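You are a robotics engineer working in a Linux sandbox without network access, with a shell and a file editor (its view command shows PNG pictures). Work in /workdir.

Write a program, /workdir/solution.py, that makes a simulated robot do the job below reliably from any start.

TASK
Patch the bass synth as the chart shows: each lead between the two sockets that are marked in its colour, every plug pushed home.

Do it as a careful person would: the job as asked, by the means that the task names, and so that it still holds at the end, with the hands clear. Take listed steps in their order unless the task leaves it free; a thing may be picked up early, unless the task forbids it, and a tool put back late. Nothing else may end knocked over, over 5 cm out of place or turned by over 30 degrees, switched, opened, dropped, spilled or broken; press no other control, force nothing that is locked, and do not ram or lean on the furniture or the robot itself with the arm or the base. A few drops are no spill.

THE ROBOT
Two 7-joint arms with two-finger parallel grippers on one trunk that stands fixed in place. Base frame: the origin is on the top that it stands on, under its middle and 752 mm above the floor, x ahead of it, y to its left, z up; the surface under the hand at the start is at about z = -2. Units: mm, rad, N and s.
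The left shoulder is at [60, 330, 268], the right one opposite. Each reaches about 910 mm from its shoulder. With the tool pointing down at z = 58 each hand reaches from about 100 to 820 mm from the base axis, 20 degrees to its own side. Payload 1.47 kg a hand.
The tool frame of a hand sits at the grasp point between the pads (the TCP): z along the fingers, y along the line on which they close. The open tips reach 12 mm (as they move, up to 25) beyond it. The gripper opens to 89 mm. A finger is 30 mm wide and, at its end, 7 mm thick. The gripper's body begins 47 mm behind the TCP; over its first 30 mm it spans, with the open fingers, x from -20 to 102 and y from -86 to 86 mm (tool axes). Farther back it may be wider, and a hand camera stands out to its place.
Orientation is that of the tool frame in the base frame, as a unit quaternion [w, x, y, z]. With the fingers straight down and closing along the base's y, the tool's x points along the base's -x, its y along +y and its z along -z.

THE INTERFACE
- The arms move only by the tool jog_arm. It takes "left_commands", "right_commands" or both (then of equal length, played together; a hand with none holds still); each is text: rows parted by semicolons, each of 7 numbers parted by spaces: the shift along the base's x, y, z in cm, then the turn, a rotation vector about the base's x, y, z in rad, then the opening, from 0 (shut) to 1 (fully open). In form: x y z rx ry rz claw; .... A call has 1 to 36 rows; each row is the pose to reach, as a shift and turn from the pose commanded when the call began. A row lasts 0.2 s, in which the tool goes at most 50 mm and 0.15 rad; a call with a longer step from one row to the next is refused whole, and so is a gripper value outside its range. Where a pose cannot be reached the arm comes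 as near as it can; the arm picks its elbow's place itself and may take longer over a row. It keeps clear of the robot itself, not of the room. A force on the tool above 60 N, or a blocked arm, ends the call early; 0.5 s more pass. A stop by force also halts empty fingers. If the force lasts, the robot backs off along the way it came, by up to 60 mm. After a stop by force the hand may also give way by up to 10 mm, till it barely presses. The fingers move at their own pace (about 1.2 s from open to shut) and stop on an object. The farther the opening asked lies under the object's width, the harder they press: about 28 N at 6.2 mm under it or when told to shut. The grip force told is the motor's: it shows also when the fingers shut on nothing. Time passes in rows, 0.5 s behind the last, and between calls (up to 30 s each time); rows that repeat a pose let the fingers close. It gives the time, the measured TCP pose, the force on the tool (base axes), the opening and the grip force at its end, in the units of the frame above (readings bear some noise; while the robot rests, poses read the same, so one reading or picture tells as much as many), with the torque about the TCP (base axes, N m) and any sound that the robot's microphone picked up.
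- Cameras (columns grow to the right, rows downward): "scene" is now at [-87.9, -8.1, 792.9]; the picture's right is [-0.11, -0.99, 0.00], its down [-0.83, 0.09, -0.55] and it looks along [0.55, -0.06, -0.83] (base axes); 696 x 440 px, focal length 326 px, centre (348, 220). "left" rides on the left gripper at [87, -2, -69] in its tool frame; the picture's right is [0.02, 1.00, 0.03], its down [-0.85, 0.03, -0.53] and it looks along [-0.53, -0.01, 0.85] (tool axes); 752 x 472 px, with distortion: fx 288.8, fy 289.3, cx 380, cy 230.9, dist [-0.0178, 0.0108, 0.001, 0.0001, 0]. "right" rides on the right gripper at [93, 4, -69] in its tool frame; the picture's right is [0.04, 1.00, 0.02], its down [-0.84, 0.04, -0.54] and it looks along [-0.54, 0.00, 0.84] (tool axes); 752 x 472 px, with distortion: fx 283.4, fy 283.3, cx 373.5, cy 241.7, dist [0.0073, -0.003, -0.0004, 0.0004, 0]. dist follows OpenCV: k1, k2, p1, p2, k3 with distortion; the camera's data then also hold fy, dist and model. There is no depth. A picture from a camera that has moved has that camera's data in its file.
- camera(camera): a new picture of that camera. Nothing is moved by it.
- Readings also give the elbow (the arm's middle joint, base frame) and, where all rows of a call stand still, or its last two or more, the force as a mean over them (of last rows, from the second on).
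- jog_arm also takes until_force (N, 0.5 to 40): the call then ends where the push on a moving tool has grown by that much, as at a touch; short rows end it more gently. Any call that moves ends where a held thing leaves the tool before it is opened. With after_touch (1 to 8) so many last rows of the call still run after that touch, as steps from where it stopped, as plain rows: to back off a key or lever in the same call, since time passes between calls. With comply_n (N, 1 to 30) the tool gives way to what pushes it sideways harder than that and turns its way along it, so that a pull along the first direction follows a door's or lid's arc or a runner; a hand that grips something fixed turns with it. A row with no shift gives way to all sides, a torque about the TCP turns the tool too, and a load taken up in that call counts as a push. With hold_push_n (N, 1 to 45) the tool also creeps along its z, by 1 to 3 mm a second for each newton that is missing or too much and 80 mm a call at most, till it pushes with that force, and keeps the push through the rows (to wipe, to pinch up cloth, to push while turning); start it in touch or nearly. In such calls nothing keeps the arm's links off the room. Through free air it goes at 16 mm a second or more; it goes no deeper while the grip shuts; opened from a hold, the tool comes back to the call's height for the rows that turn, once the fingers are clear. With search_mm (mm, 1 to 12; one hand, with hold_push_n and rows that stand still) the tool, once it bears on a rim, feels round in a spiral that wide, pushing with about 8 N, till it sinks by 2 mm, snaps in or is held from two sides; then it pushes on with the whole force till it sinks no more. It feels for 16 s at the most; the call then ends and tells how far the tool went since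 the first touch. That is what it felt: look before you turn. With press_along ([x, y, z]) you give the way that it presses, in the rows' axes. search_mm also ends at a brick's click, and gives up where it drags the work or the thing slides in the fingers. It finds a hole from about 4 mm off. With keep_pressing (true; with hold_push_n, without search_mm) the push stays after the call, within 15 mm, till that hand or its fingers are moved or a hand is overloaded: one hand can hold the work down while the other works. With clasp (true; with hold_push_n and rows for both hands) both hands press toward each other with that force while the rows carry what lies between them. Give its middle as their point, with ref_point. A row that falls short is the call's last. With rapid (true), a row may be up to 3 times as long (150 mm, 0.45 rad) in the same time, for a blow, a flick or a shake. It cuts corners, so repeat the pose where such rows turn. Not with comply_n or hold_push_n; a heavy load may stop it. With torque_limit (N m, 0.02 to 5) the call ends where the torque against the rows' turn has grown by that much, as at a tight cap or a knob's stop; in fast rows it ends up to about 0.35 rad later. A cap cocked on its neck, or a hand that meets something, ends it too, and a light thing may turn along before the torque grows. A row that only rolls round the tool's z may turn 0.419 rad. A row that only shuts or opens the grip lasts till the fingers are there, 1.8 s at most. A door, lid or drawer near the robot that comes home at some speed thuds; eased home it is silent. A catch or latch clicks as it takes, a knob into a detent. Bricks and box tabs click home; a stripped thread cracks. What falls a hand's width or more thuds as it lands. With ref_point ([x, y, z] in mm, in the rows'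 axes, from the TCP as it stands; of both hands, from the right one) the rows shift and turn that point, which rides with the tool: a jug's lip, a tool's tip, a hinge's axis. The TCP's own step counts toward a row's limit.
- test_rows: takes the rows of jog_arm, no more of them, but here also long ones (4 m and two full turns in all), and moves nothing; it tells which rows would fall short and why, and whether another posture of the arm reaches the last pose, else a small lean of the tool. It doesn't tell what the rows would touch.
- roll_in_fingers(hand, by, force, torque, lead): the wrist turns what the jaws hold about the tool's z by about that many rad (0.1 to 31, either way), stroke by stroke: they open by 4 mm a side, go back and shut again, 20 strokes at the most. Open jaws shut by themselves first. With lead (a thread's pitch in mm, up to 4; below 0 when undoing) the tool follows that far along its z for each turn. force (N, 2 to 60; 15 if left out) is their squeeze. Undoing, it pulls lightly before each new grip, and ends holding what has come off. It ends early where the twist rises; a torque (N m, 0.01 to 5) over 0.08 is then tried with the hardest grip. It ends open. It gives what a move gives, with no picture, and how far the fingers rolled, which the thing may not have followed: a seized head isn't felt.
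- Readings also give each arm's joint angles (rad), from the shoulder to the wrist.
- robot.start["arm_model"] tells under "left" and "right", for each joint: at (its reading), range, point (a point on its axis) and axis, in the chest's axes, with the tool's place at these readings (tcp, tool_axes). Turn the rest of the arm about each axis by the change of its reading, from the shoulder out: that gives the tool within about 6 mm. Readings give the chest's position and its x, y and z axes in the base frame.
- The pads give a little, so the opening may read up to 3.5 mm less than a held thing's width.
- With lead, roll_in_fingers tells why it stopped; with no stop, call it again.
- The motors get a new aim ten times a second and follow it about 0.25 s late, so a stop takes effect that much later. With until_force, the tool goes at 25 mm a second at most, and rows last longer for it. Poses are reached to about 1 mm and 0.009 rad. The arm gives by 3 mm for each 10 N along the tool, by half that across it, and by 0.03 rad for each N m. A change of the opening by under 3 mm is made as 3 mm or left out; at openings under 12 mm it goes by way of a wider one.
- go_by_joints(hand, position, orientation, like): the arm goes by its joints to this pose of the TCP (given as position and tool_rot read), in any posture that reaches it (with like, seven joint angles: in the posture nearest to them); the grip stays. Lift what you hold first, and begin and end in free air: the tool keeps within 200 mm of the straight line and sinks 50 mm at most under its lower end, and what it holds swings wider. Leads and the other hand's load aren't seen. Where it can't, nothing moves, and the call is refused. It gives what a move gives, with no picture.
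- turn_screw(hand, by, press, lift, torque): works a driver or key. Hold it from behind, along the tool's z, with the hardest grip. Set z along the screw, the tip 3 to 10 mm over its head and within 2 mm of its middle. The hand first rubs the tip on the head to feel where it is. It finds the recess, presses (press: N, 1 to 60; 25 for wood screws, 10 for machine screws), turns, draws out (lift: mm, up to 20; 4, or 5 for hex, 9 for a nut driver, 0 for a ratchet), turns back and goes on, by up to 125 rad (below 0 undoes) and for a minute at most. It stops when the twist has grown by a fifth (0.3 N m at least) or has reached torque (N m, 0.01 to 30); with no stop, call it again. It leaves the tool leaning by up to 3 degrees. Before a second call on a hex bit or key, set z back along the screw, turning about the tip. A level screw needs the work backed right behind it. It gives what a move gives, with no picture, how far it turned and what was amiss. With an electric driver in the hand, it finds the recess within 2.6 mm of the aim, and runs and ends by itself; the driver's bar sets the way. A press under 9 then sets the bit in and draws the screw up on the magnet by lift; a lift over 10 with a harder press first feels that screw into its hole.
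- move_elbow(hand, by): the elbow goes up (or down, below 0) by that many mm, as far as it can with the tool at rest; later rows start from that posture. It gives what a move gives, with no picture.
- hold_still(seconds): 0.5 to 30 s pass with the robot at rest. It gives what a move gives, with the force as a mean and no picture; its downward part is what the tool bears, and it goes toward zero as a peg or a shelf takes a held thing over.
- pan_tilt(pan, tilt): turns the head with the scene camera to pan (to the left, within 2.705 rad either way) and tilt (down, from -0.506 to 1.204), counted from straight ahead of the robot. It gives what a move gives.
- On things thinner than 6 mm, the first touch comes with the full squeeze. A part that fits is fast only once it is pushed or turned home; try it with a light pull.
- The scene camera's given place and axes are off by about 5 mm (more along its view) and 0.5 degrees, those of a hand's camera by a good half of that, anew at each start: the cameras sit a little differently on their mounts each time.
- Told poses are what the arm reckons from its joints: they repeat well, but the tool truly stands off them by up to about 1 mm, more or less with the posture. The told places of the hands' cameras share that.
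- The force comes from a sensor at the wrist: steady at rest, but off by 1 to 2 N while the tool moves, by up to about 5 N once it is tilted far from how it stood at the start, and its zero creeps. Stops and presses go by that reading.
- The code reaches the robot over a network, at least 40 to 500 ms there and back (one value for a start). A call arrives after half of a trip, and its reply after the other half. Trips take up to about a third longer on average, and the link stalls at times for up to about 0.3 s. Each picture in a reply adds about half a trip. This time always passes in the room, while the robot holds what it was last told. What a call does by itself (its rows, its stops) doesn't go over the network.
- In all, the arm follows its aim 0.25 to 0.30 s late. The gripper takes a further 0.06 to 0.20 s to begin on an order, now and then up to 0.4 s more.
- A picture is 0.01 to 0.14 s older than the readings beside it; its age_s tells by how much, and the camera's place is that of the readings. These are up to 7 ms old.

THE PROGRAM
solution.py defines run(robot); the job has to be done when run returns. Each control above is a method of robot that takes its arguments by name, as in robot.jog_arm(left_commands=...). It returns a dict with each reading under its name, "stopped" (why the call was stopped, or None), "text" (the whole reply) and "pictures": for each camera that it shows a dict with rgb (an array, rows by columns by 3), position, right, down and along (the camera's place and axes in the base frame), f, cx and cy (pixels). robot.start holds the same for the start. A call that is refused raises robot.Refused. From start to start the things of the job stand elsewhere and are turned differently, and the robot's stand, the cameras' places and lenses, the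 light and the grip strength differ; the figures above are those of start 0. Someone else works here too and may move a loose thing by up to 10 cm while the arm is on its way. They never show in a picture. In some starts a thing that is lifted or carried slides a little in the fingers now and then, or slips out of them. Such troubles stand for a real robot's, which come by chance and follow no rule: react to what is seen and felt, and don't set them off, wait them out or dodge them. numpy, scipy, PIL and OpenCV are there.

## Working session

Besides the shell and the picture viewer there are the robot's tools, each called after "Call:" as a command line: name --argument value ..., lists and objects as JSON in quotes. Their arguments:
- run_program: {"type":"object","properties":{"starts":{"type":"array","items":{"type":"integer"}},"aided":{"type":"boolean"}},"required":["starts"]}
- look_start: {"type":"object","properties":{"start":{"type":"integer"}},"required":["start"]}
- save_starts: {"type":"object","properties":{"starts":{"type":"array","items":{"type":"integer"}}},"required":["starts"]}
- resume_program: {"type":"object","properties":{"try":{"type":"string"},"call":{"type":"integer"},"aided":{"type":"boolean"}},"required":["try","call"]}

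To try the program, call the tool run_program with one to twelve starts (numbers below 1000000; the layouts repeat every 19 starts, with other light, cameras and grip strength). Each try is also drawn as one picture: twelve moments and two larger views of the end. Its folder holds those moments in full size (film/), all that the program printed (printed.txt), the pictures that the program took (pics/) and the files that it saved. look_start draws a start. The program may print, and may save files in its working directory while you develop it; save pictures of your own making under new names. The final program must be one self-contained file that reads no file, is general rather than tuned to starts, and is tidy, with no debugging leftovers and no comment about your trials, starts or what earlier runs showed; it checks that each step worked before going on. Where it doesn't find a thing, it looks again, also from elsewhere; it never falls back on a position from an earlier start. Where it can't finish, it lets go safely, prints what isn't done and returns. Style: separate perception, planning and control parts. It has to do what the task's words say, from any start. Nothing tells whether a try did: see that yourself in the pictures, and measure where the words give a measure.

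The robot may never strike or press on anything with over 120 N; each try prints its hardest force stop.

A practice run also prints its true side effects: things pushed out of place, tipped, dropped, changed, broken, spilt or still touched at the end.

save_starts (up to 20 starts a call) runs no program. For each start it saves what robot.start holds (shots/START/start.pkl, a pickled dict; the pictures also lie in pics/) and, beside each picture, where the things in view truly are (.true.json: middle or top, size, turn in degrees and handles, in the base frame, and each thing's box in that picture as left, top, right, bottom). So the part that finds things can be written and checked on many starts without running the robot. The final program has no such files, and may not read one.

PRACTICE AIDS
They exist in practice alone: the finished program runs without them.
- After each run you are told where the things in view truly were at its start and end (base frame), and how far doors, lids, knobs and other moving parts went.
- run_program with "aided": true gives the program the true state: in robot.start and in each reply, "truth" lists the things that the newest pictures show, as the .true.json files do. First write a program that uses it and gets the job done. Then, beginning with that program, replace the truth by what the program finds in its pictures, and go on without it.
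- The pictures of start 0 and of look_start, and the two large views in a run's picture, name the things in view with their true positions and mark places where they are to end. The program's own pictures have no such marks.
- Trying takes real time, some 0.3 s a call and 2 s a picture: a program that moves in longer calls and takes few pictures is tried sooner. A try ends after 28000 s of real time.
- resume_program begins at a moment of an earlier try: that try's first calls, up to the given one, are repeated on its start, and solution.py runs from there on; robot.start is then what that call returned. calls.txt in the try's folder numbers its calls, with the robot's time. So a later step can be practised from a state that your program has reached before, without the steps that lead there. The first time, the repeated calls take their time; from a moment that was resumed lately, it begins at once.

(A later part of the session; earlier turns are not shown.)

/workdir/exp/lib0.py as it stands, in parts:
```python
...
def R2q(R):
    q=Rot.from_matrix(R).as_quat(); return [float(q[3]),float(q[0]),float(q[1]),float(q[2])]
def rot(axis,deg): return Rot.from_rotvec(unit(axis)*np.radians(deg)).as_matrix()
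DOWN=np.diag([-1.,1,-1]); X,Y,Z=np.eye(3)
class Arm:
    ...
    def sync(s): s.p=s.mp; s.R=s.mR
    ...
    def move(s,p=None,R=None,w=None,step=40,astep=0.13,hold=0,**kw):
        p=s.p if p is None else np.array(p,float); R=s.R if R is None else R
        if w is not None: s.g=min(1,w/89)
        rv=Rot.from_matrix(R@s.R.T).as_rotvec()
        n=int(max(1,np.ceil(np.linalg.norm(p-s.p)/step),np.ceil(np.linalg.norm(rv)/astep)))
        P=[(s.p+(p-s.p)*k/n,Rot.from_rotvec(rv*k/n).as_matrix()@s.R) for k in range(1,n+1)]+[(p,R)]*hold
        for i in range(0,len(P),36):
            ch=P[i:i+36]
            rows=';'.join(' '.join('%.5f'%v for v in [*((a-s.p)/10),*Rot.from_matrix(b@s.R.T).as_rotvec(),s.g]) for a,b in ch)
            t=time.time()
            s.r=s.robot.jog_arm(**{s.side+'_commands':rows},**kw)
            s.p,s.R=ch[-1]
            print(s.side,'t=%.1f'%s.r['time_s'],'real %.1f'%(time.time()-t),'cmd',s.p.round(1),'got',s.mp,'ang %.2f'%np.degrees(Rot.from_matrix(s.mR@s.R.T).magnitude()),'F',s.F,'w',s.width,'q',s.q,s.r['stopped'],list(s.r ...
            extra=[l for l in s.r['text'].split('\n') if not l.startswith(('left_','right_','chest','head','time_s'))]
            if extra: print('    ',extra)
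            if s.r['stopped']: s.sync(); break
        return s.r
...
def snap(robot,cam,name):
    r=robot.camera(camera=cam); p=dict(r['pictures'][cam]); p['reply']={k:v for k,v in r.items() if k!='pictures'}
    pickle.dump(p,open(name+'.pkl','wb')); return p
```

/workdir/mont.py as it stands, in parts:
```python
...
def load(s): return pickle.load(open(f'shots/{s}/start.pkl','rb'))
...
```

```bash
cd /workdir; ls runs/003_start0 runs/003_start0/pics; head -c 4500 runs/003_start0/printed.txt; cut -c1-200 runs/003_start0/calls.txt | head -5
cat > tl.py <<'E'
import pickle,cv2,numpy as np,sys
def tile(ims,cols,out,scale=1):
    h=max(i.shape[0] for i in ims); w=max(i.shape[1] for i in ims)
    ims=[np.pad(i,((0,h-i.shape[0]),(0,w-i.shape[1]),(0,0))) for i in ims]
    while len(ims)%cols: ims.append(np.zeros_like(ims[0]))
    im=np.vstack([np.hstack(ims[i:i+cols]) for i in range(0,len(ims),cols)])
    if scale!=1: im=cv2.resize(im,None,fx=scale,fy=scale,interpolation=cv2.INTER_CUBIC if scale>1 else cv2.INTER_AREA)
    cv2.imwrite(out,im[...,::-1])
def ld(f):
    return pickle.load(open(f,'rb'))['rgb'] if f.endswith('pkl') else cv2.imread(f)[...,::-1]
if __name__=='__main__':
    ims=[]
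    for f in sys.argv[3:]:
        i=ld(f).copy(); cv2.putText(i,f.split('/')[-1],(5,18),0,0.6,(255,0,255),2); ims.append(i)
    tile(ims,int(sys.argv[1]),'v/t.jpg',float(sys.argv[2]))
E
python3 tl.py 3 0.85 runs/003_start0/{a0,a1,a4,b0,b1,c0,c1,c2,s0}.pkl
```

```text
runs/003_start0:
a0.pkl
a1.pkl
a2.pkl
a3.pkl
a4.pkl
b0.pkl
b1.pkl
c0.pkl
c1.pkl
c2.pkl
calls.txt
film
film.png
pics
printed.txt
s0.pkl
solution.py

runs/003_start0/pics:
000_left.json
000_left.png
000_right.json
000_right.png
000_scene.json
000_scene.png
002_left.json
002_left.png
004_left.json
004_left.png
007_left.json
007_left.png
009_left.json
009_left.png
011_left.json
011_left.png
014_right.json
014_right.png
016_right.json
016_right.png
022_left.json
022_left.png
024_left.json
024_left.png
027_left.json
027_left.png
028_scene.json
028_scene.png
left t=1.7 real 1.7 cmd [500. -60. 300.] got [490.7 -42.1 308.7] ang 7.52 F [ 0.1 -0.2 -0.1] w 88.7 q [ 0.522  0.862  0.241  0.539  0.103  2.084 -2.395] None []
     ['left hand out of reach, approached as far as the arm can: row 4 (row 4: the arm is stretched; short by 4.0 mm and 0.017 rad)', "left joints allow a turn about the tool's z of: [0.698, -5.585]"]
time_s: 1.7
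left_position: [490.7, -42.1, 308.7]
left_tool_rot: [-0.212, 0.0, 0.977, 0.002]
left_force: [0.1, -0.2, -0.1]
left_moment: [0.02, 0.01, -0.01]
left_gripper_width: 88.7
left_finger_force: 0.0
left_joint angles: [0.522, 0.862, 0.241, 0.539, 0.103, 2.084, -2.395]
left_elbow: [276.1, 192.1, 420.2]
left hand out of reach, approached as far as the arm can: row 4 (row 4: the arm is stretched; short by 4.0 mm and 0.017 rad)
right_position: [452.4, -421.0, 279.1]
right_tool_rot: [0.0, 0.0, 1.0, 0.0]
right_force: [0.1, -0.1, 0.0]
right_moment: [0.02, 0.01, 0.01]
right_gripper_width: 88.7
right_finger_force: 0.0
right_joint angles: [-1.1, -0.361, 0.759, 2.149, 0.258, 1.271, 2.69]
right_elbow: [61.0, -252.9, 555.9]
left joints allow a turn about the tool's z of: [0.698, -5.585]
chest position: [-0.0, 0.0, 268.0]
chest axes: [[1.0, 0.0, 0.0], [0.0, 1.0, 0.0], [0.0, 0.0, 1.0]]
head pan, tilt: [-0.112, 0.984]
{'stopped': None, 'text': 'taken', 'taken': '', 'truth': [{'name': 'red patch lead', 'centre': [561.0, -459.0, 4.0], 'corners': [[494.0, -528.0, 5.0], [636.0, -433.0, 2.0], [616.0, -403.0, 9.0], [472.0, -494.0, 5.0]], 'top_z': 9.0}, {'name': 'red jack plug', 'centre': [467.0, -547.0, 5.0], 'size': [14.0, 14.0, 70.0], 'yaw': -56.0, 'tilt': 90, 'foot_top_z': [-4.0, 14.0]}, {'name': 'red jack plug', 'centre': [444.0, -513.0, 5.0], 'size': [14.0, 14.0, 70.0], 'yaw': -56.0, 'tilt': 90, 'foot_top_z': [-4.0, 14.0]}, {'name': 'yellow patch lead', 'centre': [577.0, -353.0, 3.0], 'corners': [[630.0, -406.0, 2.0], [653.0, -374.0, 0.0], [506.0, -291.0, 5.0], [482.0, -325.0, 5.0]], 'top_z': 6.0}, {'name': 'yellow jack plug', 'centre': [455.0, -305.0, 5.0], 'size': [14.0, 14.0, 70.0], 'yaw': -126.0, 'tilt': 90, 'foot_top_z': [-5.0, 15.0]}, {'name': 'yellow jack plug', 'centre': [480.0, -271.0,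 5.0], 'size': [14.0, 14.0, 70.0], 'yaw': -128.0, 'tilt': 90, 'foot_top_z': [-5.0, 15.0]}, {'name': 'green patch lead', 'centre': [522.0, -392.0, 2.0], 'corners': [[429.0, -420.0, 5.0], [603.0, -404.0, 0.0], [598.0, -369.0, 4.0], [427.0, -380.0, 5.0]], 'top_z': 5.0}, {'name': 'green jack plug', 'centre': [396.0, -422.0, 5.0], 'size': [14.0, 14.0, 70.0], 'yaw': -88.0, 'tilt': 90, 'foot_top_z': [-3.0, 13.0]}, {'name': 'green jack plug', 'centre': [394.0, -382.0, 5.0], 'size': [14.0, 14.0, 70.0], 'yaw': -87.0, 'tilt': 90, 'foot_top_z': [-3.0, 13.0]}, {'name': 'blue patch lead', 'centre': [364.0, 285.0, 1.0], 'corners': [[356.0, 191.0, 5.0], [397.0, 194.0, 5.0], [374.0, 361.0, 0.0], [336.0, 356.0, 1.0]], 'top_z': 5.0}, {'name': 'blue jack plug', 'centre': [399.0, 161.0, 5.0], 'size': [14.0, 14.0, 70.0], 'yaw': 4.0, 'tilt': 90, 'foot_top_z': [-5.0, 15.0]}, {'name': 'blue jack plug', 'centre': [357.0, 158.0, 5.0], 'size': [14.0, 14.0, 70.0], 'yaw': 2.0, 'tilt': 90, 'foot_top_z': [-5.0, 15.0]}, {'name': 'orange patch lead', 'centre': [444.0, 286.0, 1.0], 'corners': [[431.0, 191.0, 5.0], [472.0, 193.0, 5.0], [460.0, 361.0, 0.0], [422.0, 361.0, 1.0]], 'top_z': 5.0}, {'name': 'orange jack plug', 'centre': [473.0, 160.0, 5.0], 'size': [14.0, 14.0, 70.0], 'yaw': 1.0, 'tilt': 90, 'foot_top_z': [-5.0, 15.0]}, {'name': 'orange jack plug', 'centre': [431.0, 159.0, 5.0], 'size': [14.0, 14.0, 70.0], 'yaw': -1.0, 'tilt': 90, 'foot_top_z': [-5.0, 15.0]}, {'name': 'purple patch lead', 'centre': [578.0, 285.0, 1.0], 'corners': [[563.0, 191.0, 5.0], [604.0, 191.0, 5.0], [596.0, 360.0, 0.0], [557.0, 361.0, 1.0]], 'top_z': 5.0}]}
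left t=3.6 real 1.5 cmd [480. -60. 160.] got [470.9 -42.4 169.6] ang 7.52 F [ 0.1 -0.2  0.5] w 88.7 q [ 0.454  0.646  0.255  1.314  0.112  1.534 -2.478] None []
     ["left joints allow a turn about the tool's z of: [0.698, -5.934]"]
left t=5.5 real 1.4 cmd [480.  20. 140.] got [470.5  38.  148.8] ang 7.52 F [-0.1 -0.4  0.2] w 88.7 q [ 0.367  0.492  0.194  1.602  0.129  1.424 -2.628] None []
     ["left joints allow a turn about the tool's z of: [0.524, -6.109]"]
left t=7.5 real 1.7 cmd [ 480. -140.  140.] got [ 471.6 -121.8  148.5] ang 7.52 F [ 0.6 -0.3  0.2] w 88.7 q [ 0.592  0.909  0.26   0.934  0.089  1.625 -2.361] None []
     ["left joints allow a turn about the tool's z of: [0.1 1.7 s jog_arm
2 1.9 s camera
3 3.6 s jog_arm
4 3.9 s camera
5 5.5 s jog_arm
```

View /workdir/v/t.jpg

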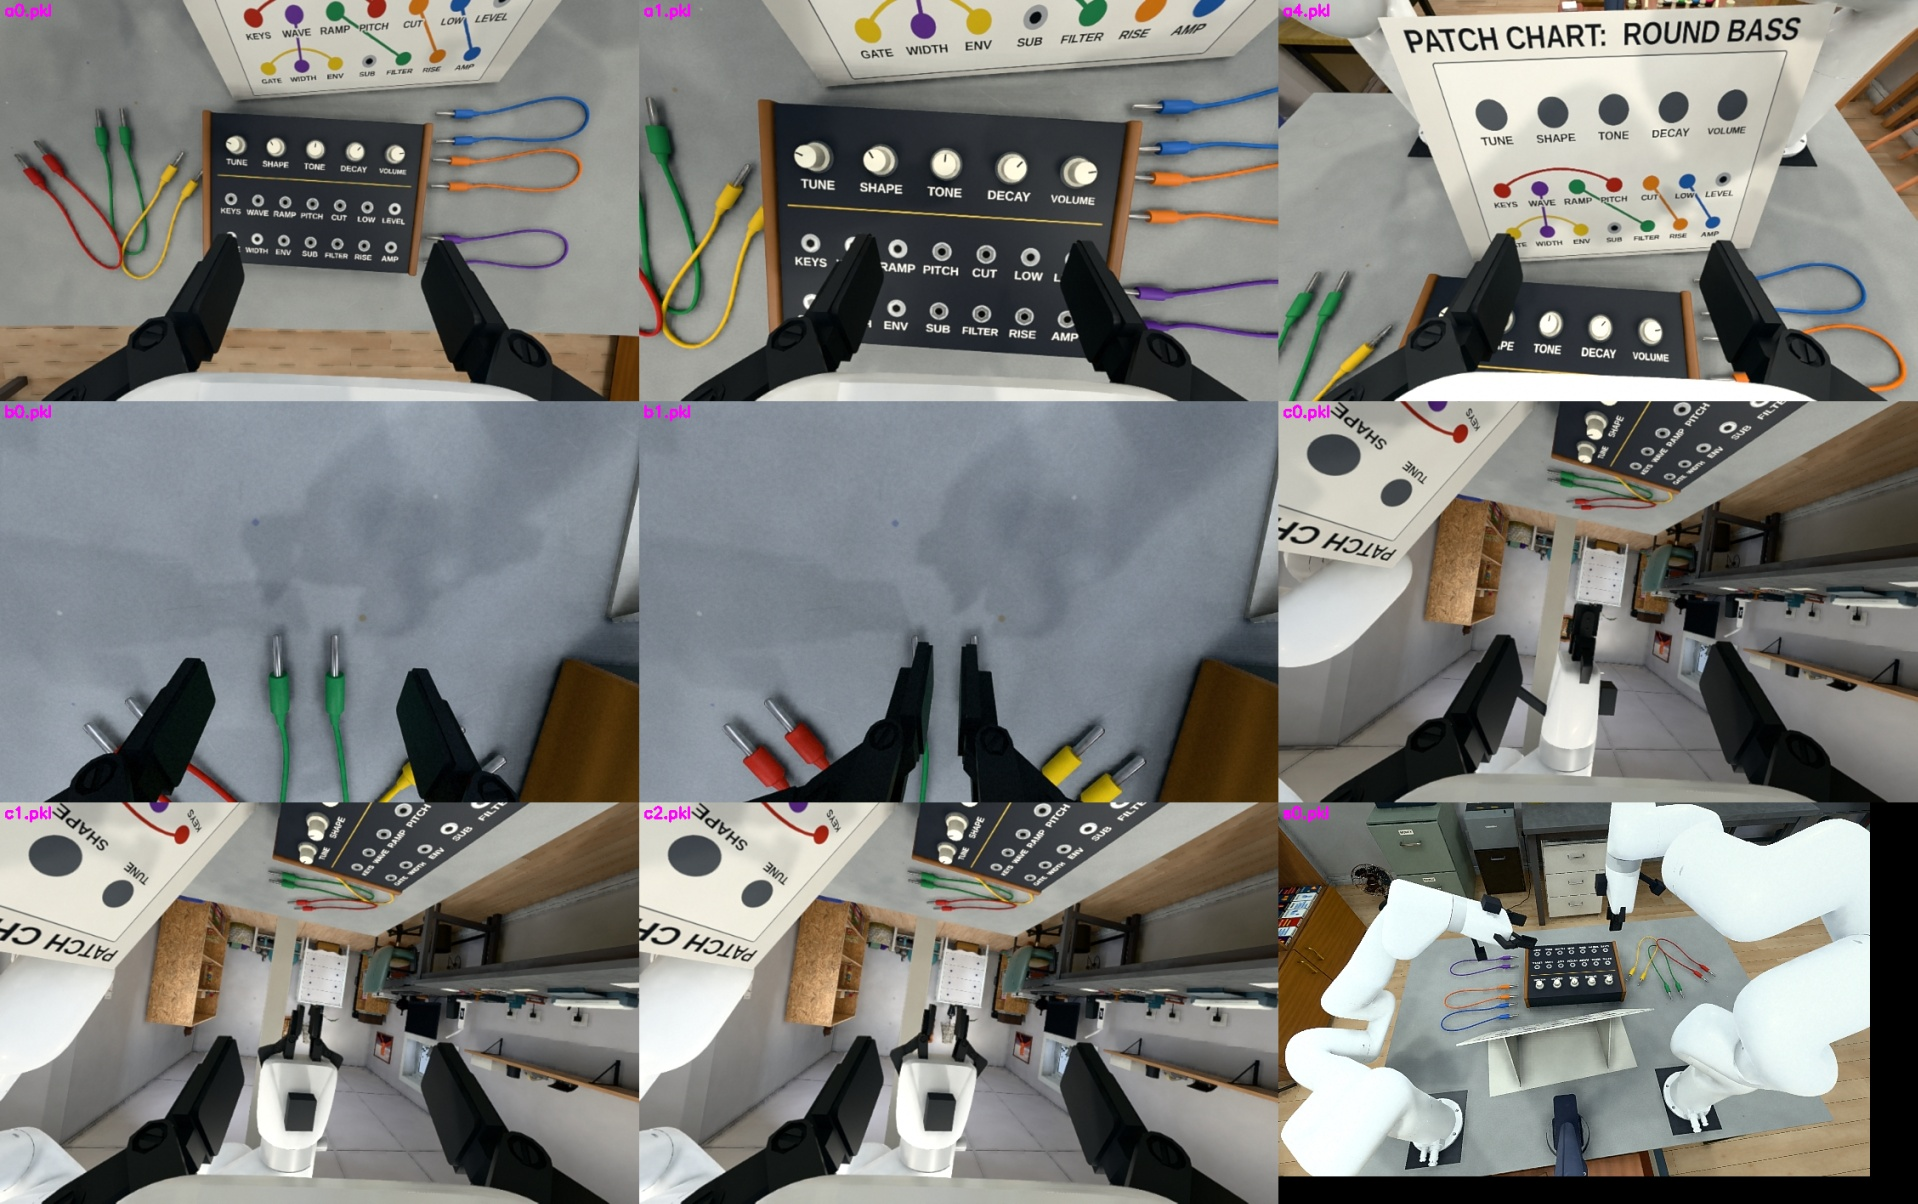

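```bash
cd /workdir; cat > exp/cam.py <<'E'
import numpy as np, cv2, pickle
class Cam:
    def __init__(s,p):
        s.rgb=p['rgb']; s.o=np.array(p['position'],float); s.R=np.array([p['right'],p['down'],p['along']],float)
        s.K=np.array([[p['f'],0,p['cx']],[0,p.get('fy',p['f']),p['cy']],[0,0,1.]]); s.d=np.array(p.get('dist',np.zeros(5)),float)
    def ray(s,uv):
        n=cv2.undistortPoints(np.array(uv,float).reshape(-1,1,2),s.K,s.d).reshape(-1,2)
        d=np.c_[n,np.ones(len(n))]@s.R; return d/np.linalg.norm(d,axis=1)[:,None]
    def hit(s,uv,z):
        d=s.ray(uv); return s.o+d*((z-s.o[2])/d[:,2])[:,None]
    def proj(s,P):
        c=(np.array(P,float).reshape(-1,3)-s.o)@s.R.T
        return cv2.projectPoints(c,np.zeros(3),np.zeros(3),s.K,s.d)[0].reshape(-1,2)
def lc(f): return Cam(pickle.load(open(f,'rb')))
def tri(obs):
    A=np.zeros((3,3));b=np.zeros(3)
    for c,uv in obs:
        d=c.ray(uv)[0]; M=np.eye(3)-np.outer(d,d); A+=M;b+=M@c.o
    P=np.linalg.solve(A,b); return P,[np.round(c.proj(P)[0]-uv,1) for c,uv in obs]
E
cat > t1.py <<'E'
import sys; sys.path.insert(0,'exp')
from cam import *
np.set_printoptions(suppress=True,precision=1,linewidth=200)
C=[lc(f'runs/003_start0/a{i}.pkl') for i in range(5)]
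def blobs(c):
    g=cv2.cvtColor(c.rgb,cv2.COLOR_RGB2GRAY); g=cv2.resize(g,None,fx=4,fy=4,interpolation=cv2.INTER_CUBIC)
    cs,_=cv2.findContours((g>85).astype(np.uint8),cv2.RETR_LIST,cv2.CHAIN_APPROX_NONE)
    out=[]
    for k in cs:
        if len(k)<120 or len(k)>700: continue
        e=cv2.fitEllipse(k)
        if abs(cv2.contourArea(k)/(np.pi*e[1][0]*e[1][1]/4)-1)<0.02 and e[1][0]/e[1][1]>.7: out.append(((e[0][0]+.5)/4-.5,(e[0][1]+.5)/4-.5,e[1][1]/4))
    return np.array(out)
B=[blobs(c) for c in C[:4]]
for b in B[0]:
    best=None
    for z in range(30,90,2):
        P=C[0].hit(b[:2],z); obs=[(C[0],b[:2])]; e=0
        for c,bb in zip(C[1:],B[1:]):
            d=np.linalg.norm(bb[:,:2]-c.proj(P),axis=1); e+=min(d.min(),5)
            if d.min()<5: obs.append((c,bb[d.argmin(),:2]))
        if best is None or e<best[0]: best=(e,obs)
    if len(best[1])>1: 
        P,r=tri(best[1]); print(P,'dia %.1f'%(b[2]*((P-C[0].o)@C[0].R[2])/289),*r)
from tl import *
b0=ld('runs/003_start0/b0.pkl'); c1=ld('runs/003_start0/c1.pkl'); c0=ld('runs/003_start0/c0.pkl')
z=lambda i,f: cv2.resize(i,None,fx=f,fy=f,interpolation=cv2.INTER_CUBIC)
gm=lambda i:(255*(i/255)**.6).astype(np.uint8)
tile([z(C[1].rgb[250:400,280:450],4),z(b0[260:410,280:450],4),z(gm(c0[220:420,270:470]),3),z(gm(c1[220:420,270:470]),3)],2,'v/t.jpg')
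print(C[4].o,C[4].R)
for a,b in [((298,20),(263,223)),((443,7),(395,217)),((315,80),(277,274)),((556,62),(511,261)),((434,71),(395,268)),((276,116),(222,313))]: print('chart',*tri([(C[0],a),(C[4],b)]))
s=lc('runs/003_start0/s0.pkl'); print('top',tri([(C[4],(119,19)),(s,(442,244))]),tri([(C[4],(650,4)),(s,(209,286))]))
for a,b in [((371,174),(360,190)),((371,177),(360,194)),((241,129),(141,117)),((509,145),(590,144)),((487,323),(550,423))]: print('knob/cheek',*tri([(C[0],a),(C[1],b)]))
E
python3 t1.py
```

```text
[560.8  55.   57.3] dia 18.4 [-0.2 -0.1] [0.4 0.3]
[559.6  15.3  57.1] dia 17.8 [-0.2 -0.3] [-0.1  0.3] [0.5 0.2]
[558.4 -24.3  57.1] dia 18.0 [-0.2 -0.2] [0.  0.2] [0.4 0.2]
[558.  -64.   55.6] dia 18.0 [-0.1 -0.1] [0.3 0. ] [-0.1  0.1]
[ 556.9 -104.1   55.3] dia 18.2 [-0.2 -0. ] [0.3 0. ] [0.  0.1]
[ 555.3 -144.    56.1] dia 18.2 [-0.3 -0.2] [0.5 0. ] [0.3 0.3]
[502.9  56.7  57.2] dia 18.5 [-0.2 -0.3] [ 0.4 -0. ] [0.  0.5]
[501.8  17.   56.9] dia 18.1 [-0.1 -0.3] [-0.1  0.1] [ 0.4 -0. ] [0.  0.5]
[500.7 -22.7  57. ] dia 18.0 [-0.1 -0.3] [0.  0.3] [0.3 0.2]
[500.  -62.4  55.2] dia 18.1 [-0.1 -0.2] [0.3 0. ] [-0.2  0.3]
[ 498.6 -102.4   56.1] dia 18.0 [-0.2 -0.3] [-0.   0.1] [ 0.5 -0.1] [0.2 0.5]
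[ 497.4 -142.3   55.9] dia 18.1 [-0.3 -0.3] [ 0.4 -0. ] [0.2 0.5]
[ 496.3 -182.2   55.7] dia 18.3 [-0.4 -0.3] [-0.1  0.1] [ 0.5 -0. ] [0.3 0.4]
[425.1  50.8  62.8] dia 26.7 [ 0.2 -0.4] [-0.4  0.5] [-0.   0.2]
[423.3  -4.6  62.9] dia 25.9 [ 0.1 -0.6] [0.6 0.1] [-0.4  0.2] [-0.7  0.7]
[421.8 -60.3  62.4] dia 25.8 [-0.4 -0.6] [-0.4  0.4] [ 0.8 -0. ] [0.5 0.7]
[ 420.3 -115.5   63.7] dia 26.0 [-0.8 -0.7] [-0.5  0.3] [1.2 0. ] [1.2 0.9]
[ 418.8 -170.8   63.8] dia 27.9 [-0.7 -0.6] [0.6 0.2] [0.7 0.8]
[431.9  -3.2 368.5] [[-0.   1.   0. ]
 [ 0.9  0.  -0.5]
 [-0.5 -0.  -0.9]]
chart [ 277.3 -131.9  106.7] [array([ 0.2, -1.7]), array([-0.4,  1.2])]
chart [258.6   8.7  98.1] [array([ 0.3, -0.6]), array([-0.2,  0.4])]
chart [ 307.1 -132.2   36.3] [array([ 0.1, -1.1]), array([-0.3,  1. ])]
chart [283.5 153.1  45.6] [array([ 0.4, -0.5]), array([-0.2,  0.4])]
chart [295.   11.8  39.6] [array([ 0.2, -0.6]), array([-0.1,  0.5])]
chart [ 359.7 -170.7   63.3] [array([0.2, 1.3]), array([ 0.2, -1.4])]
top (array([ 188.8, -213.7,  259.5]), [array([-6. , -1.8]), array([-1.3,  1.2])]) (array([153.5, 205.2, 260.9]), [array([ 2.2, -0.7]), array([0.6, 0.3])])
knob/cheek [420.1 -60.5  56.2] [array([-0.4, -0.3]), array([0.7, 0.5])]
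knob/cheek [423.2 -60.9  47.7] [array([-0.6, -0.4]), array([0.9, 0.6])]
knob/cheek [ 374.5 -210.7   66.2] [array([-0. ,  0.3]), array([-0.1, -0.4])]
knob/cheek [381.7 102.5  54.5] [array([0. , 0.2]), array([ 0.1, -0.3])]
knob/cheek [601.5  94.8  57.6] [array([ 1.3, -0.7]), array([-2.1,  1. ])]
```

View /workdir/v/t.jpg

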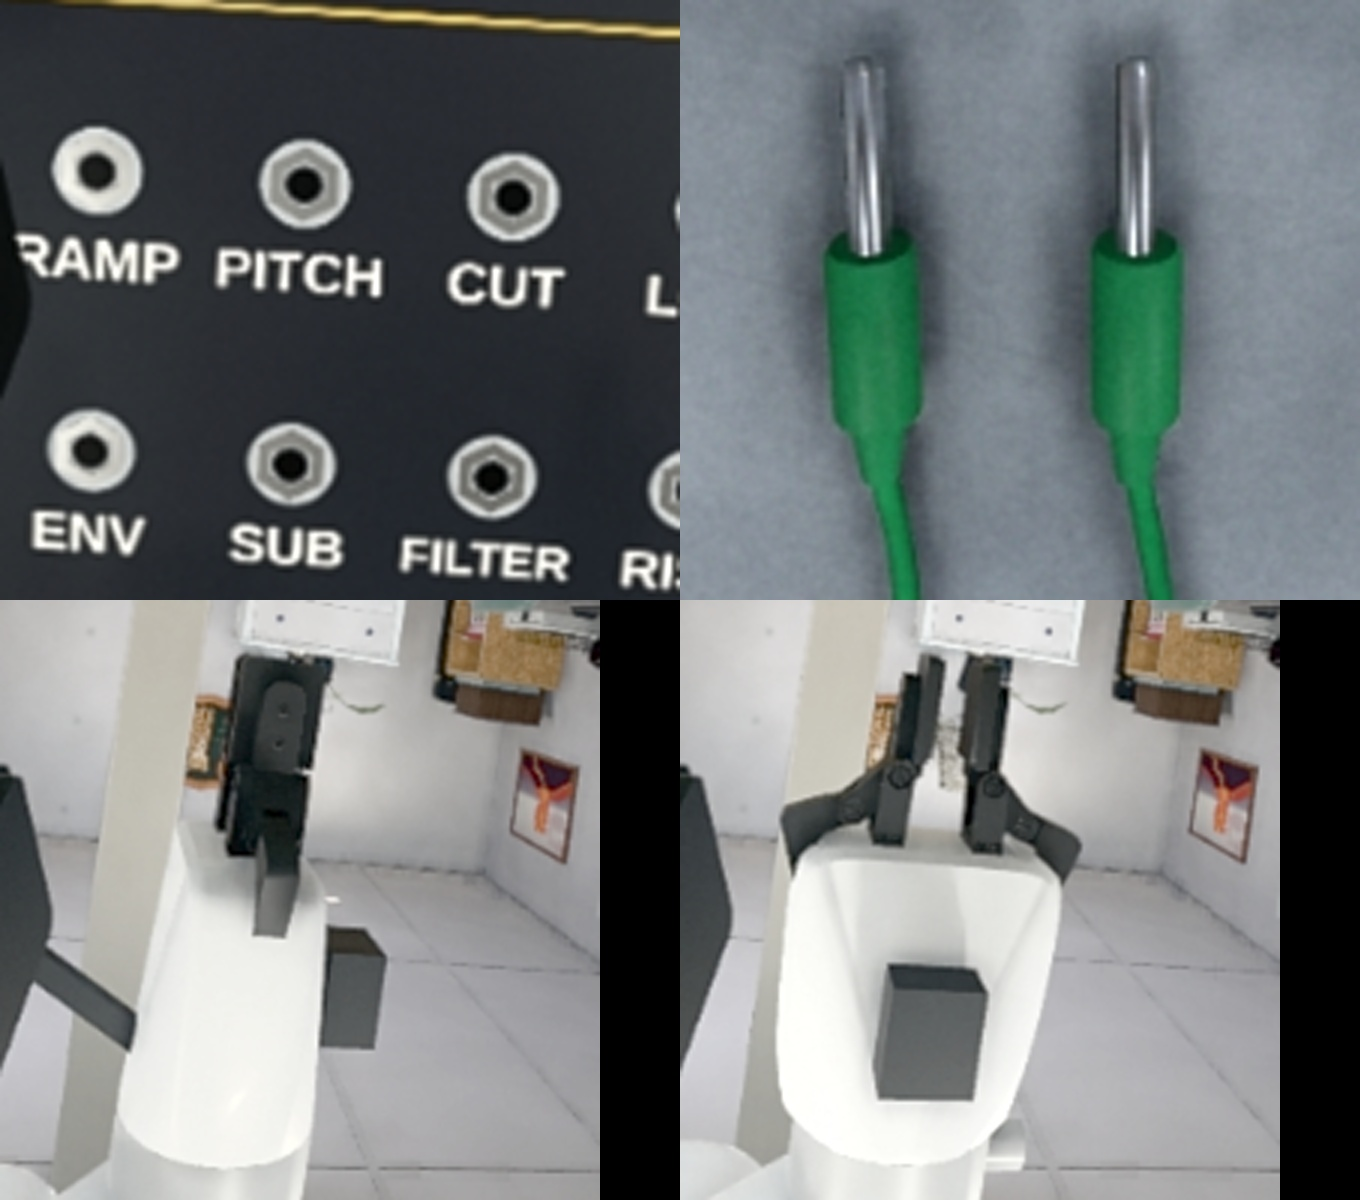

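```bash
cd /workdir; python3 - <<'E'
s=open('exp/lib0.py').read()
s=s.replace("if s.r['stopped']: s.sync(); break","if s.r['stopped'] or 'out of reach' in s.r['text'] or kw: s.sync(); break")
s=s.replace("'time_s'))]","'time_s','left joints','right joints','truth'))]")
s=s.replace(",list(s.r.get('pictures',{})))",")").replace("'real %.1f'%(time.time()-t),","")
s+='''
np.set_printoptions(suppress=True,precision=2,linewidth=200)
def az(d): return np.array([np.cos(np.radians(d)),np.sin(np.radians(d)),0])
def ori(camaz,tilt):
    # camera side toward azimuth camaz; tilt>0: fingers point toward the camera side (pick-up); <0: insertion
    return rot(Z,camaz-180)@rot(Y,tilt)@DOWN
def truth(p,name): 
    for t in p['reply'].get('truth',[]):
        if t['name']==name+' jack plug': print('   T',t['centre'],t['yaw'],t.get('tilt'),t['foot_top_z'])
'''
open('exp/lib0.py','w').write(s)
E
cat > exp/e2.py <<'E'
def run(robot):
    L=Arm(robot,'left'); A=Arm(robot,'right')
    # observer
    A.move([560,-230,170],ori(-90,-25))
    snap(robot,'right','o0')
    c=np.array([473,160,5.]); a=az(-89)
    R=ori(-89,60)
    print(robot.test_rows(left_commands='0 0 0 0 0 1.57 1')['text'])
    r=robot.go_by_joints(hand='left',position=[473,220,200],orientation=R2q(R)); L.r=r; L.sync(); print(r['text'])
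    G=np.array([-15,0,24.])+6*np.array([np.sin(np.radians(60)),0,-np.cos(np.radians(60))])   # on the plug axis, above the pad corner
    g=c+a*(5-17)
    L.move(g-R@G+Z*40,R,w=34); snap(robot,'left','g0')
    L.move(g-R@G+Z*6)
    L.move(g-R@G-Z*6,step=1,until_force=3)
    L.move(L.p+Z*1.0); snap(robot,'left','g1')
    G=L.mR.T@(g-L.mp); print('G',G)
    L.move(w=0); snap(robot,'left','g2')
    L.move(L.p+Z*130); truth(snap(robot,'left','g3'),'orange')
    S=np.array([559.6,15.3,57])
    R=ori(150,-30)
    L.move(S+[0,60,0]+Z*(47+50)-R@G,ori(-130,0))
    L.move(S+Z*(47+10)-R@G,R); truth(snap(robot,'left','i0'),'orange'); snap(robot,'right','o1'); snap(robot,'scene','s1')
E
cat exp/lib0.py exp/e2.py > solution.py
```

```text
(no output)
```

Call:
run_program --starts '[0]' --aided true

```text
start 0: the program ran to its end; ended at 25 s after 19 calls; force stops 0; side effects: synth orange lead a is still touched; picture: runs/004_start0/film.png
truly, at the start (base frame, mm): red patch lead middle [561.0, -459.0, 4.0]; red jack plug middle [467.0, -547.0, 5.0], turned -56.0 degrees; red jack plug middle [444.0, -513.0, 5.0], turned -56.0 degrees; yellow patch lead middle [577.0, -353.0, 3.0]; yellow jack plug middle [455.0, -305.0, 5.0], turned -126.0 degrees; yellow jack plug middle [480.0, -271.0, 5.0], turned -128.0 degrees; green patch lead middle [522.0, -392.0, 2.0]; green jack plug middle [396.0, -422.0, 5.0], turned -88.0 degrees; green jack plug middle [394.0, -382.0, 5.0], turned -87.0 degrees; blue patch lead middle [364.0, 285.0, 1.0]; blue jack plug middle [399.0, 161.0, 5.0], turned 4.0 degrees; blue jack plug middle [357.0, 158.0, 5.0], turned 2.0 degrees; orange patch lead middle [444.0, 286.0, 1.0]; orange jack plug middle [473.0,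 160.0, 5.0], turned 1.0 degrees; orange jack plug middle [431.0, 159.0, 5.0], turned -1.0 degrees; purple patch lead middle [578.0, 285.0, 1.0]
truly, at the end (base frame, mm): red patch lead middle [561.0, -459.0, 4.0]; red jack plug middle [467.0, -547.0, 5.0], turned -56.0 degrees; red jack plug middle [444.0, -513.0, 5.0], turned -56.0 degrees; yellow patch lead middle [577.0, -353.0, 3.0]; yellow jack plug middle [455.0, -305.0, 5.0], turned -126.0 degrees; yellow jack plug middle [480.0, -271.0, 5.0], turned -128.0 degrees; green patch lead middle [522.0, -392.0, 2.0]; green jack plug middle [396.0, -422.0, 5.0], turned -88.0 degrees; green jack plug middle [394.0, -382.0, 5.0], turned -87.0 degrees; blue patch lead middle [364.0, 285.0, 1.0]; blue jack plug middle [399.0, 161.0, 5.0], turned 4.0 degrees; blue jack plug middle [357.0, 158.0, 5.0], turned 2.0 degrees; orange patch lead middle [601.0, 68.0, 77.0]; orange jack plug middle [560.0, 15.0, 102.0], turned -74.0 degrees; orange jack plug middle [458.0, 121.0, 6.0], turned -110.0 degrees; purple patch lead middle [578.0, 285.0, 1.0]
  0.91  1.46] None
every row is in reach
time_s: 6.2
left_position: [473.2, 220.1, 200.0]
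left_tool_rot: [0.353, 0.616, -0.607, 0.357]
left_force: [-0.1, -0.2, 0.0]
left_moment: [0.01, 0.0, 0.03]
left_gripper_width: 88.7
left_finger_force: 0.0
left_joint angles: [-0.283, 0.056, 0.07, 2.306, 1.063, 1.333, -2.349]
left_elbow: [126.8, 346.1, 558.0]
right_position: [559.7, -229.7, 169.5]
right_tool_rot: [-0.153, 0.69, -0.69, -0.154]
right_force: [0.1, 0.0, -0.2]
right_moment: [0.01, 0.01, 0.01]
right_gripper_width: 88.7
right_finger_force: 0.0
right_joint angles: [-0.771, 0.274, 0.862, 2.044, 0.291, 0.906, 1.461]
right_elbow: [168.2, -379.9, 541.2]
chest position: [-0.0, 0.0, 268.0]
chest axes: [[1.0, 0.0002, 0.0], [-0.0002, 1.0, 0.0], [0.0, 0.0, 1.0]]
head pan, tilt: [-0.112, 0.984]
left t=7.8 cmd [472.6 185.3  64. ] got [472.4 184.6  64. ] ang 0.24 F [-0.2 -0.1  0. ] w 33.6 q [-0.25  0.38  0.17  2.33  1.23  1.08 -2.63] None
left t=9.2 cmd [472.6 185.3  30. ] got [472.5 184.8  30. ] ang 0.25 F [-0.3 -0.4 -0.2] w 33.6 q [-0.25  0.48  0.17  2.29  1.25  1.04 -2.7 ] None
left t=11.8 cmd [472.6 185.3  18. ] got [472.5 184.9  23.3] ang 0.36 F [-0.1 -0.2  0.8] w 33.6 q [-0.25  0.5   0.17  2.29  1.26  1.03 -2.71] stopped in row 9 (left hand): the force on the tool changed by as much as was asked; the commanded pose now lies on the row's line, as far along as the tool got
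     ["stopped in row 9 (left hand): the force on the tool changed by as much as was asked; the commanded pose now lies on the row's line, as far along as the tool got"]
left t=12.9 cmd [472.5 184.9  24.3] got [472.2 184.9  24.2] ang 0.16 F [-0.2 -0.5  0.2] w 33.6 q [-0.25  0.5   0.17  2.29  1.26  1.03 -2.71] None
G [-10.06  -0.3   20.84]
left t=14.9 cmd [472.5 184.9  24.3] got [472.2 184.9  24.1] ang 0.16 F [-0.1 -0.6  0.2] w 13.6 q [-0.25  0.5   0.17  2.29  1.26  1.03 -2.71] None
left t=17.0 cmd [472.5 184.9 154.3] got [471.9 184.9 154.3] ang 0.11 F [ 0.  -0.4 -0.5] w 13.6 q [-0.27  0.13  0.17  2.36  1.16  1.19 -2.42] None
   T [473.0, 160.0, 135.0] 1.0 90 [126.0, 145.0]
   T [424.0, 153.0, 5.0] -14.0 90 [-2.0, 13.0]
left t=20.4 cmd [543.2  85.1 167. ] got [543.6  86.1 167.6] ang 0.38 F [ 0.  -0.2 -0.2] w 13.6 q [ 0.22  0.3   0.28  1.85 -0.1   1.   -1.74] None
left t=23.6 cmd [543.2  25.1 127. ] got [543.2  25.1 126.7] ang 0.44 F [ 0.2  0.  -0.2] w 13.6 q [ 0.13  0.28  0.38  2.25 -0.57  0.13 -2.65] None
   T [560.0, 15.0, 102.0] -74.0 1 [67.0, 137.0]
   T [458.0, 121.0, 6.0] -110.0 82 [-6.0, 18.0]
```

```bash
cd /workdir; d=runs/004_start0; ls $d/film; tail -3 $d/calls.txt; python3 tl.py 3 0.85 $d/{g0,g1,g3,i0,o1,s1}.pkl
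```

```text
00_0s.png
01_6s.png
02_6s.png
03_12s.png
04_12s.png
05_17s.png
06_17s.png
07_24s.png
08_24s.png
09_25s.png
10_25s.png
11_25s.png
17 23.8 s camera
18 24.2 s camera
19 24.7 s camera
```

View /workdir/v/t.jpg

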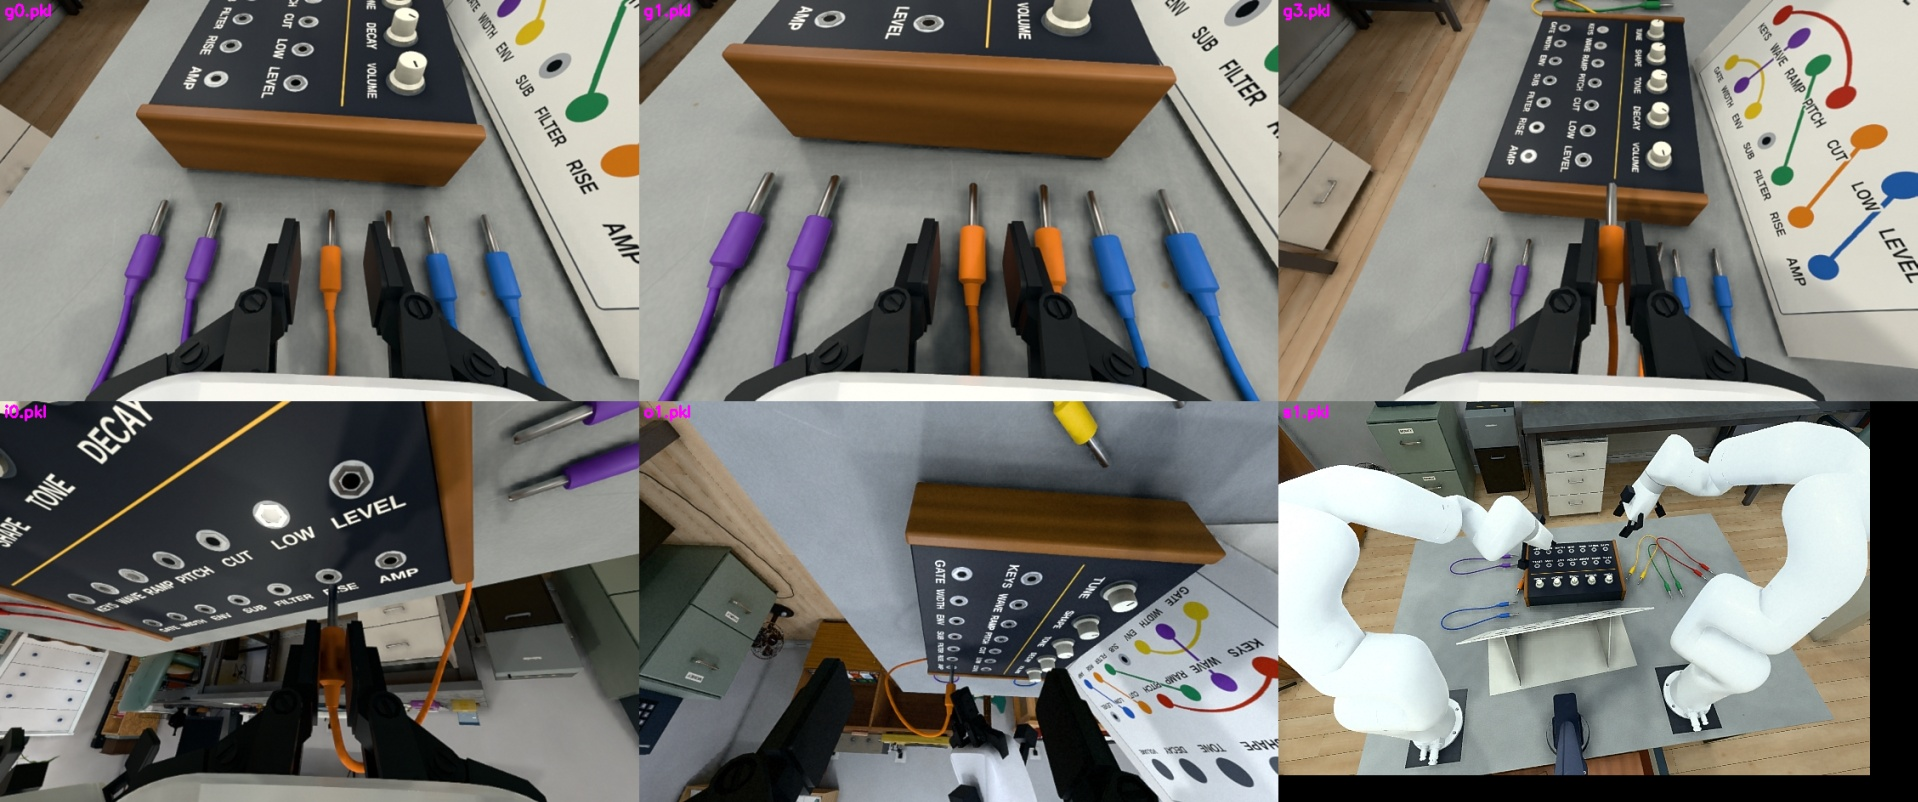

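View /workdir/runs/004_start0/film.png

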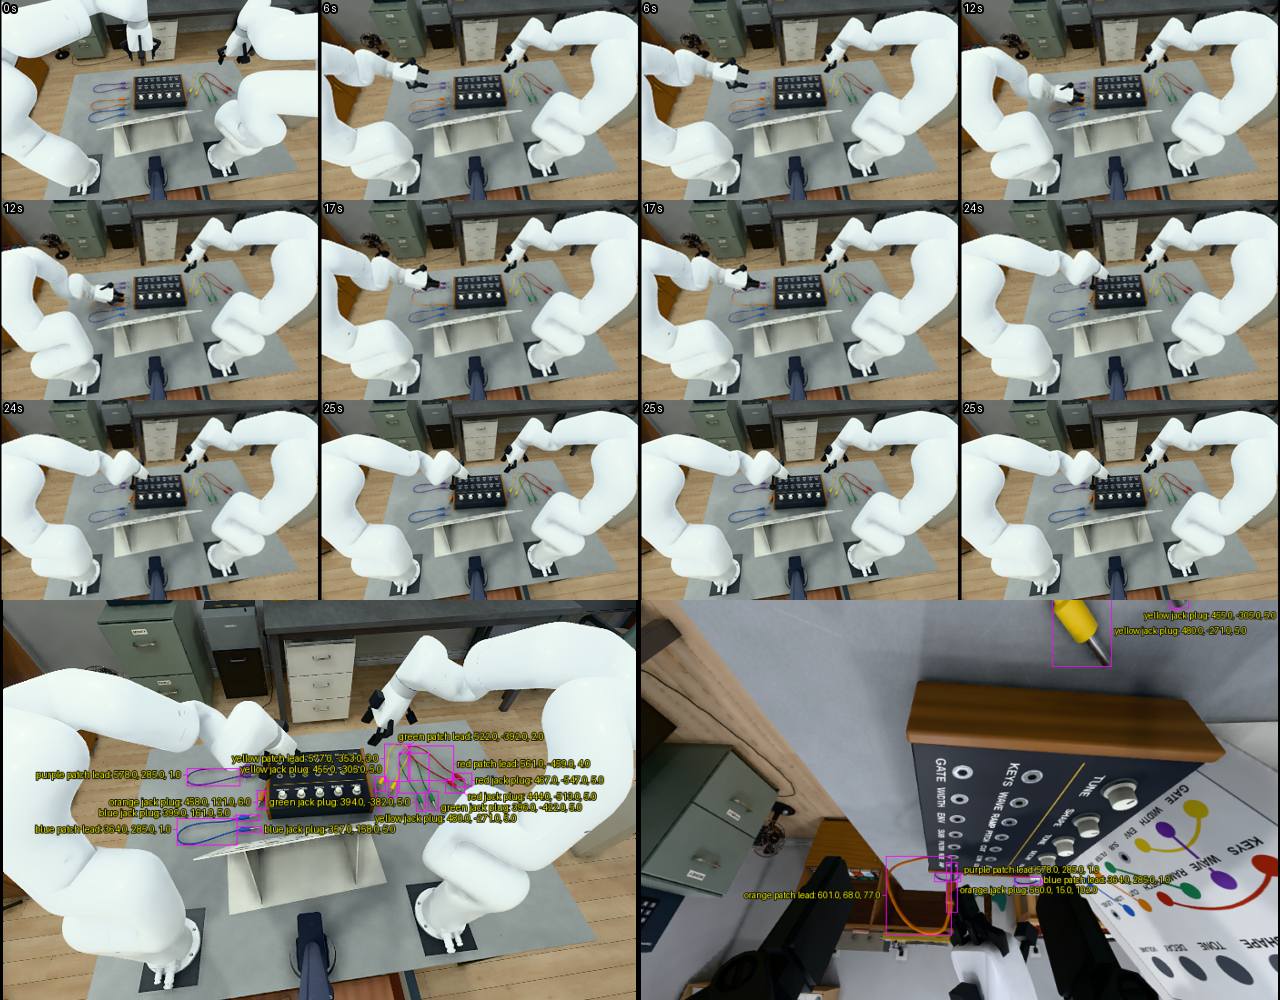

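```bash
cd /workdir; cat > exp/e3.py <<'E'
def run(robot):
    L=Arm(robot,'left'); A=Arm(robot,'right')
    A.move([560,-130,130],ori(90,45))
    L.move(L.p-Z*8)
    for i in range(12):
        L.move(L.p-Z*3,hold=2)
        if L.F[2]>30: break
    truth(snap(robot,'left','i1'),'orange'); snap(robot,'right','o1')
    L.move(hold=6,hold_push_n=25,press_along=[0,0,-1])
    truth(snap(robot,'left','i2'),'orange'); snap(robot,'right','o2')
    L.move(w=28)
    L.move(L.p-L.R[:,2]*60+Z*20); truth(snap(robot,'left','i3'),'orange');snap(robot,'right','o3')
    L.move([520,100,200],ori(170,32)); truth(snap(robot,'left','i4'),'orange')
E
cat exp/lib0.py exp/e3.py > solution.py
```

```text
(no output)
```

Call:
resume_program --try "runs/004_start0" --call 16 --aided true

```text
start 0: the program ran to its end; ended at 56 s after 24 calls; force stops 0; side effects: none; picture: runs/005_start0/film.png
truly, at the start (base frame, mm): red patch lead middle [561.0, -459.0, 4.0]; red jack plug middle [467.0, -547.0, 5.0], turned -56.0 degrees; red jack plug middle [444.0, -513.0, 5.0], turned -56.0 degrees; yellow patch lead middle [577.0, -353.0, 3.0]; yellow jack plug middle [455.0, -305.0, 5.0], turned -126.0 degrees; yellow jack plug middle [480.0, -271.0, 5.0], turned -128.0 degrees; green patch lead middle [522.0, -392.0, 2.0]; green jack plug middle [396.0, -422.0, 5.0], turned -88.0 degrees; green jack plug middle [394.0, -382.0, 5.0], turned -87.0 degrees; blue patch lead middle [364.0, 285.0, 1.0]; blue jack plug middle [399.0, 161.0, 5.0], turned 4.0 degrees; blue jack plug middle [357.0, 158.0, 5.0], turned 2.0 degrees; orange patch lead middle [444.0, 286.0, 1.0]; orange jack plug middle [473.0, 160.0, 5.0], turned 1.0 degrees; orange jack plug middle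 [431.0, 159.0, 5.0], turned -1.0 degrees; purple patch lead middle [578.0, 285.0, 1.0]
truly, at the end (base frame, mm): red patch lead middle [561.0, -459.0, 4.0]; red jack plug middle [467.0, -547.0, 5.0], turned -56.0 degrees; red jack plug middle [444.0, -513.0, 5.0], turned -56.0 degrees; yellow patch lead middle [577.0, -353.0, 3.0]; yellow jack plug middle [455.0, -305.0, 5.0], turned -126.0 degrees; yellow jack plug middle [480.0, -271.0, 5.0], turned -128.0 degrees; green patch lead middle [522.0, -392.0, 2.0]; green jack plug middle [396.0, -422.0, 5.0], turned -88.0 degrees; blue patch lead middle [364.0, 285.0, 1.0]; blue jack plug middle [399.0, 161.0, 5.0], turned 4.0 degrees; blue jack plug middle [357.0, 158.0, 5.0], turned 2.0 degrees; orange patch lead middle [657.0, 84.0, 16.0]; orange jack plug middle [583.0, -2.0, 67.0], turned -90.0 degrees; orange jack plug middle [506.0, 104.0, 5.0], turned -93.0 degrees; purple patch lead middle [578.0, 285.0, 1.0]; purple jack plug middle [604.0, 159.0, 5.0], turned 0.0 degrees
2 F [-1.5  1.8  5.9] w 13.6 q [ 0.16  0.29  0.34  2.25 -0.61  0.1  -2.62] None
left t=32.6 cmd [543.1  25.1 113.2] got [543.5  25.5 119.6] ang 0.35 F [-3.   2.7 10.4] w 13.6 q [ 0.17  0.29  0.33  2.25 -0.62  0.1  -2.61] None
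left t=34.1 cmd [543.1  25.1 110.2] got [544.1  24.6 119.1] ang 0.82 F [-2.4  2.6 13. ] w 13.6 q [ 0.18  0.29  0.31  2.25 -0.64  0.09 -2.59] None
left t=35.5 cmd [543.1  25.1 107.2] got [545.9  23.4 118.8] ang 1.17 F [-2.1  1.5 15.8] w 13.6 q [ 0.19  0.3   0.3   2.25 -0.65  0.08 -2.58] None
left t=36.9 cmd [543.1  25.1 104.2] got [547.1  23.1 118.6] ang 1.71 F [-1.2  1.1 18.7] w 13.6 q [ 0.21  0.3   0.28  2.25 -0.67  0.07 -2.56] None
left t=38.3 cmd [543.1  25.1 101.2] got [547.5  22.7 118.4] ang 1.92 F [-0.3  1.3 20.6] w 13.6 q [ 0.22  0.3   0.27  2.25 -0.68  0.06 -2.55] None
left t=39.7 cmd [543.1  25.1  98.2] got [549.8  21.4 117.4] ang 2.33 F [ 1.4  0.3 23.3] w 13.6 q [ 0.24  0.31  0.25  2.24 -0.7   0.05 -2.53] None
left t=41.1 cmd [543.1  25.1  95.2] got [550.8  20.9 116.9] ang 2.81 F [ 2.6 -0.8 25.2] w 13.6 q [ 0.25  0.32  0.23  2.24 -0.71  0.04 -2.52] None
left t=42.5 cmd [543.1  25.1  92.2] got [551.7  20.2 116.3] ang 3.06 F [ 3.9 -1.5 27.5] w 13.6 q [ 0.27  0.32  0.21  2.23 -0.73  0.02 -2.5 ] None
left t=43.8 cmd [543.1  25.1  89.2] got [552.9  19.4 115.4] ang 3.43 F [ 5.5 -2.2 29.6] w 13.6 q [ 0.29  0.33  0.18  2.23 -0.74  0.01 -2.49] None
left t=45.3 cmd [543.1  25.1  86.2] got [554.7  18.6 114.5] ang 3.74 F [ 7.1 -3.4 30.5] w 13.6 q [ 0.3   0.33  0.17  2.23 -0.76  0.   -2.47] None
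   T [569.0, 10.0, 93.0] -77.0 19 [57.0, 129.0]
   T [459.0, 120.0, 5.0] -110.0 90 [-3.0, 13.0]
left t=48.4 cmd [543.1  25.1  86.2] got [554.3  19.  114.6] ang 3.63 F [ 8.7 -4.8 24.8] w 13.6 q [ 0.29  0.33  0.18  2.23 -0.75  0.01 -2.48] None
   T [569.0, 11.0, 93.0] -77.0 18 [57.0, 129.0]
   T [459.0, 120.0, 5.0] -110.0 90 [-3.0, 13.0]
left t=50.6 cmd [554.3  19.  114.6] got [543.3  25.7  89.7] ang 3.67 F [-0.1 -0.2  0. ] w 27.5 q [ 0.27  0.36  0.2   2.24 -0.73  0.04 -2.5 ] None
left t=51.8 cmd [525.8  36.1 184.6] got [513.7  43.4 158.8] ang 3.67 F [-0.1  0.   0.2] w 27.5 q [-0.07  0.1   0.61  2.39 -0.31  0.16 -2.85] None
   T [583.0, -2.0, 67.0] -90.0 90 [57.0, 76.0]
   T [506.0, 104.0, 5.0] -93.0 90 [-5.0, 15.0]
left t=55.4 cmd [520. 100. 200.] got [509.  106.7 174.8] ang 3.88 F [ 0.2 -0.5  0.1] w 27.5 q [ 0.07  0.77  0.52  1.19 -0.14  1.85 -2.73] None
   T [583.0, -2.0, 67.0] -90.0 90 [57.0, 76.0]
   T [506.0, 104.0, 5.0] -93.0 90 [-5.0, 15.0]
```

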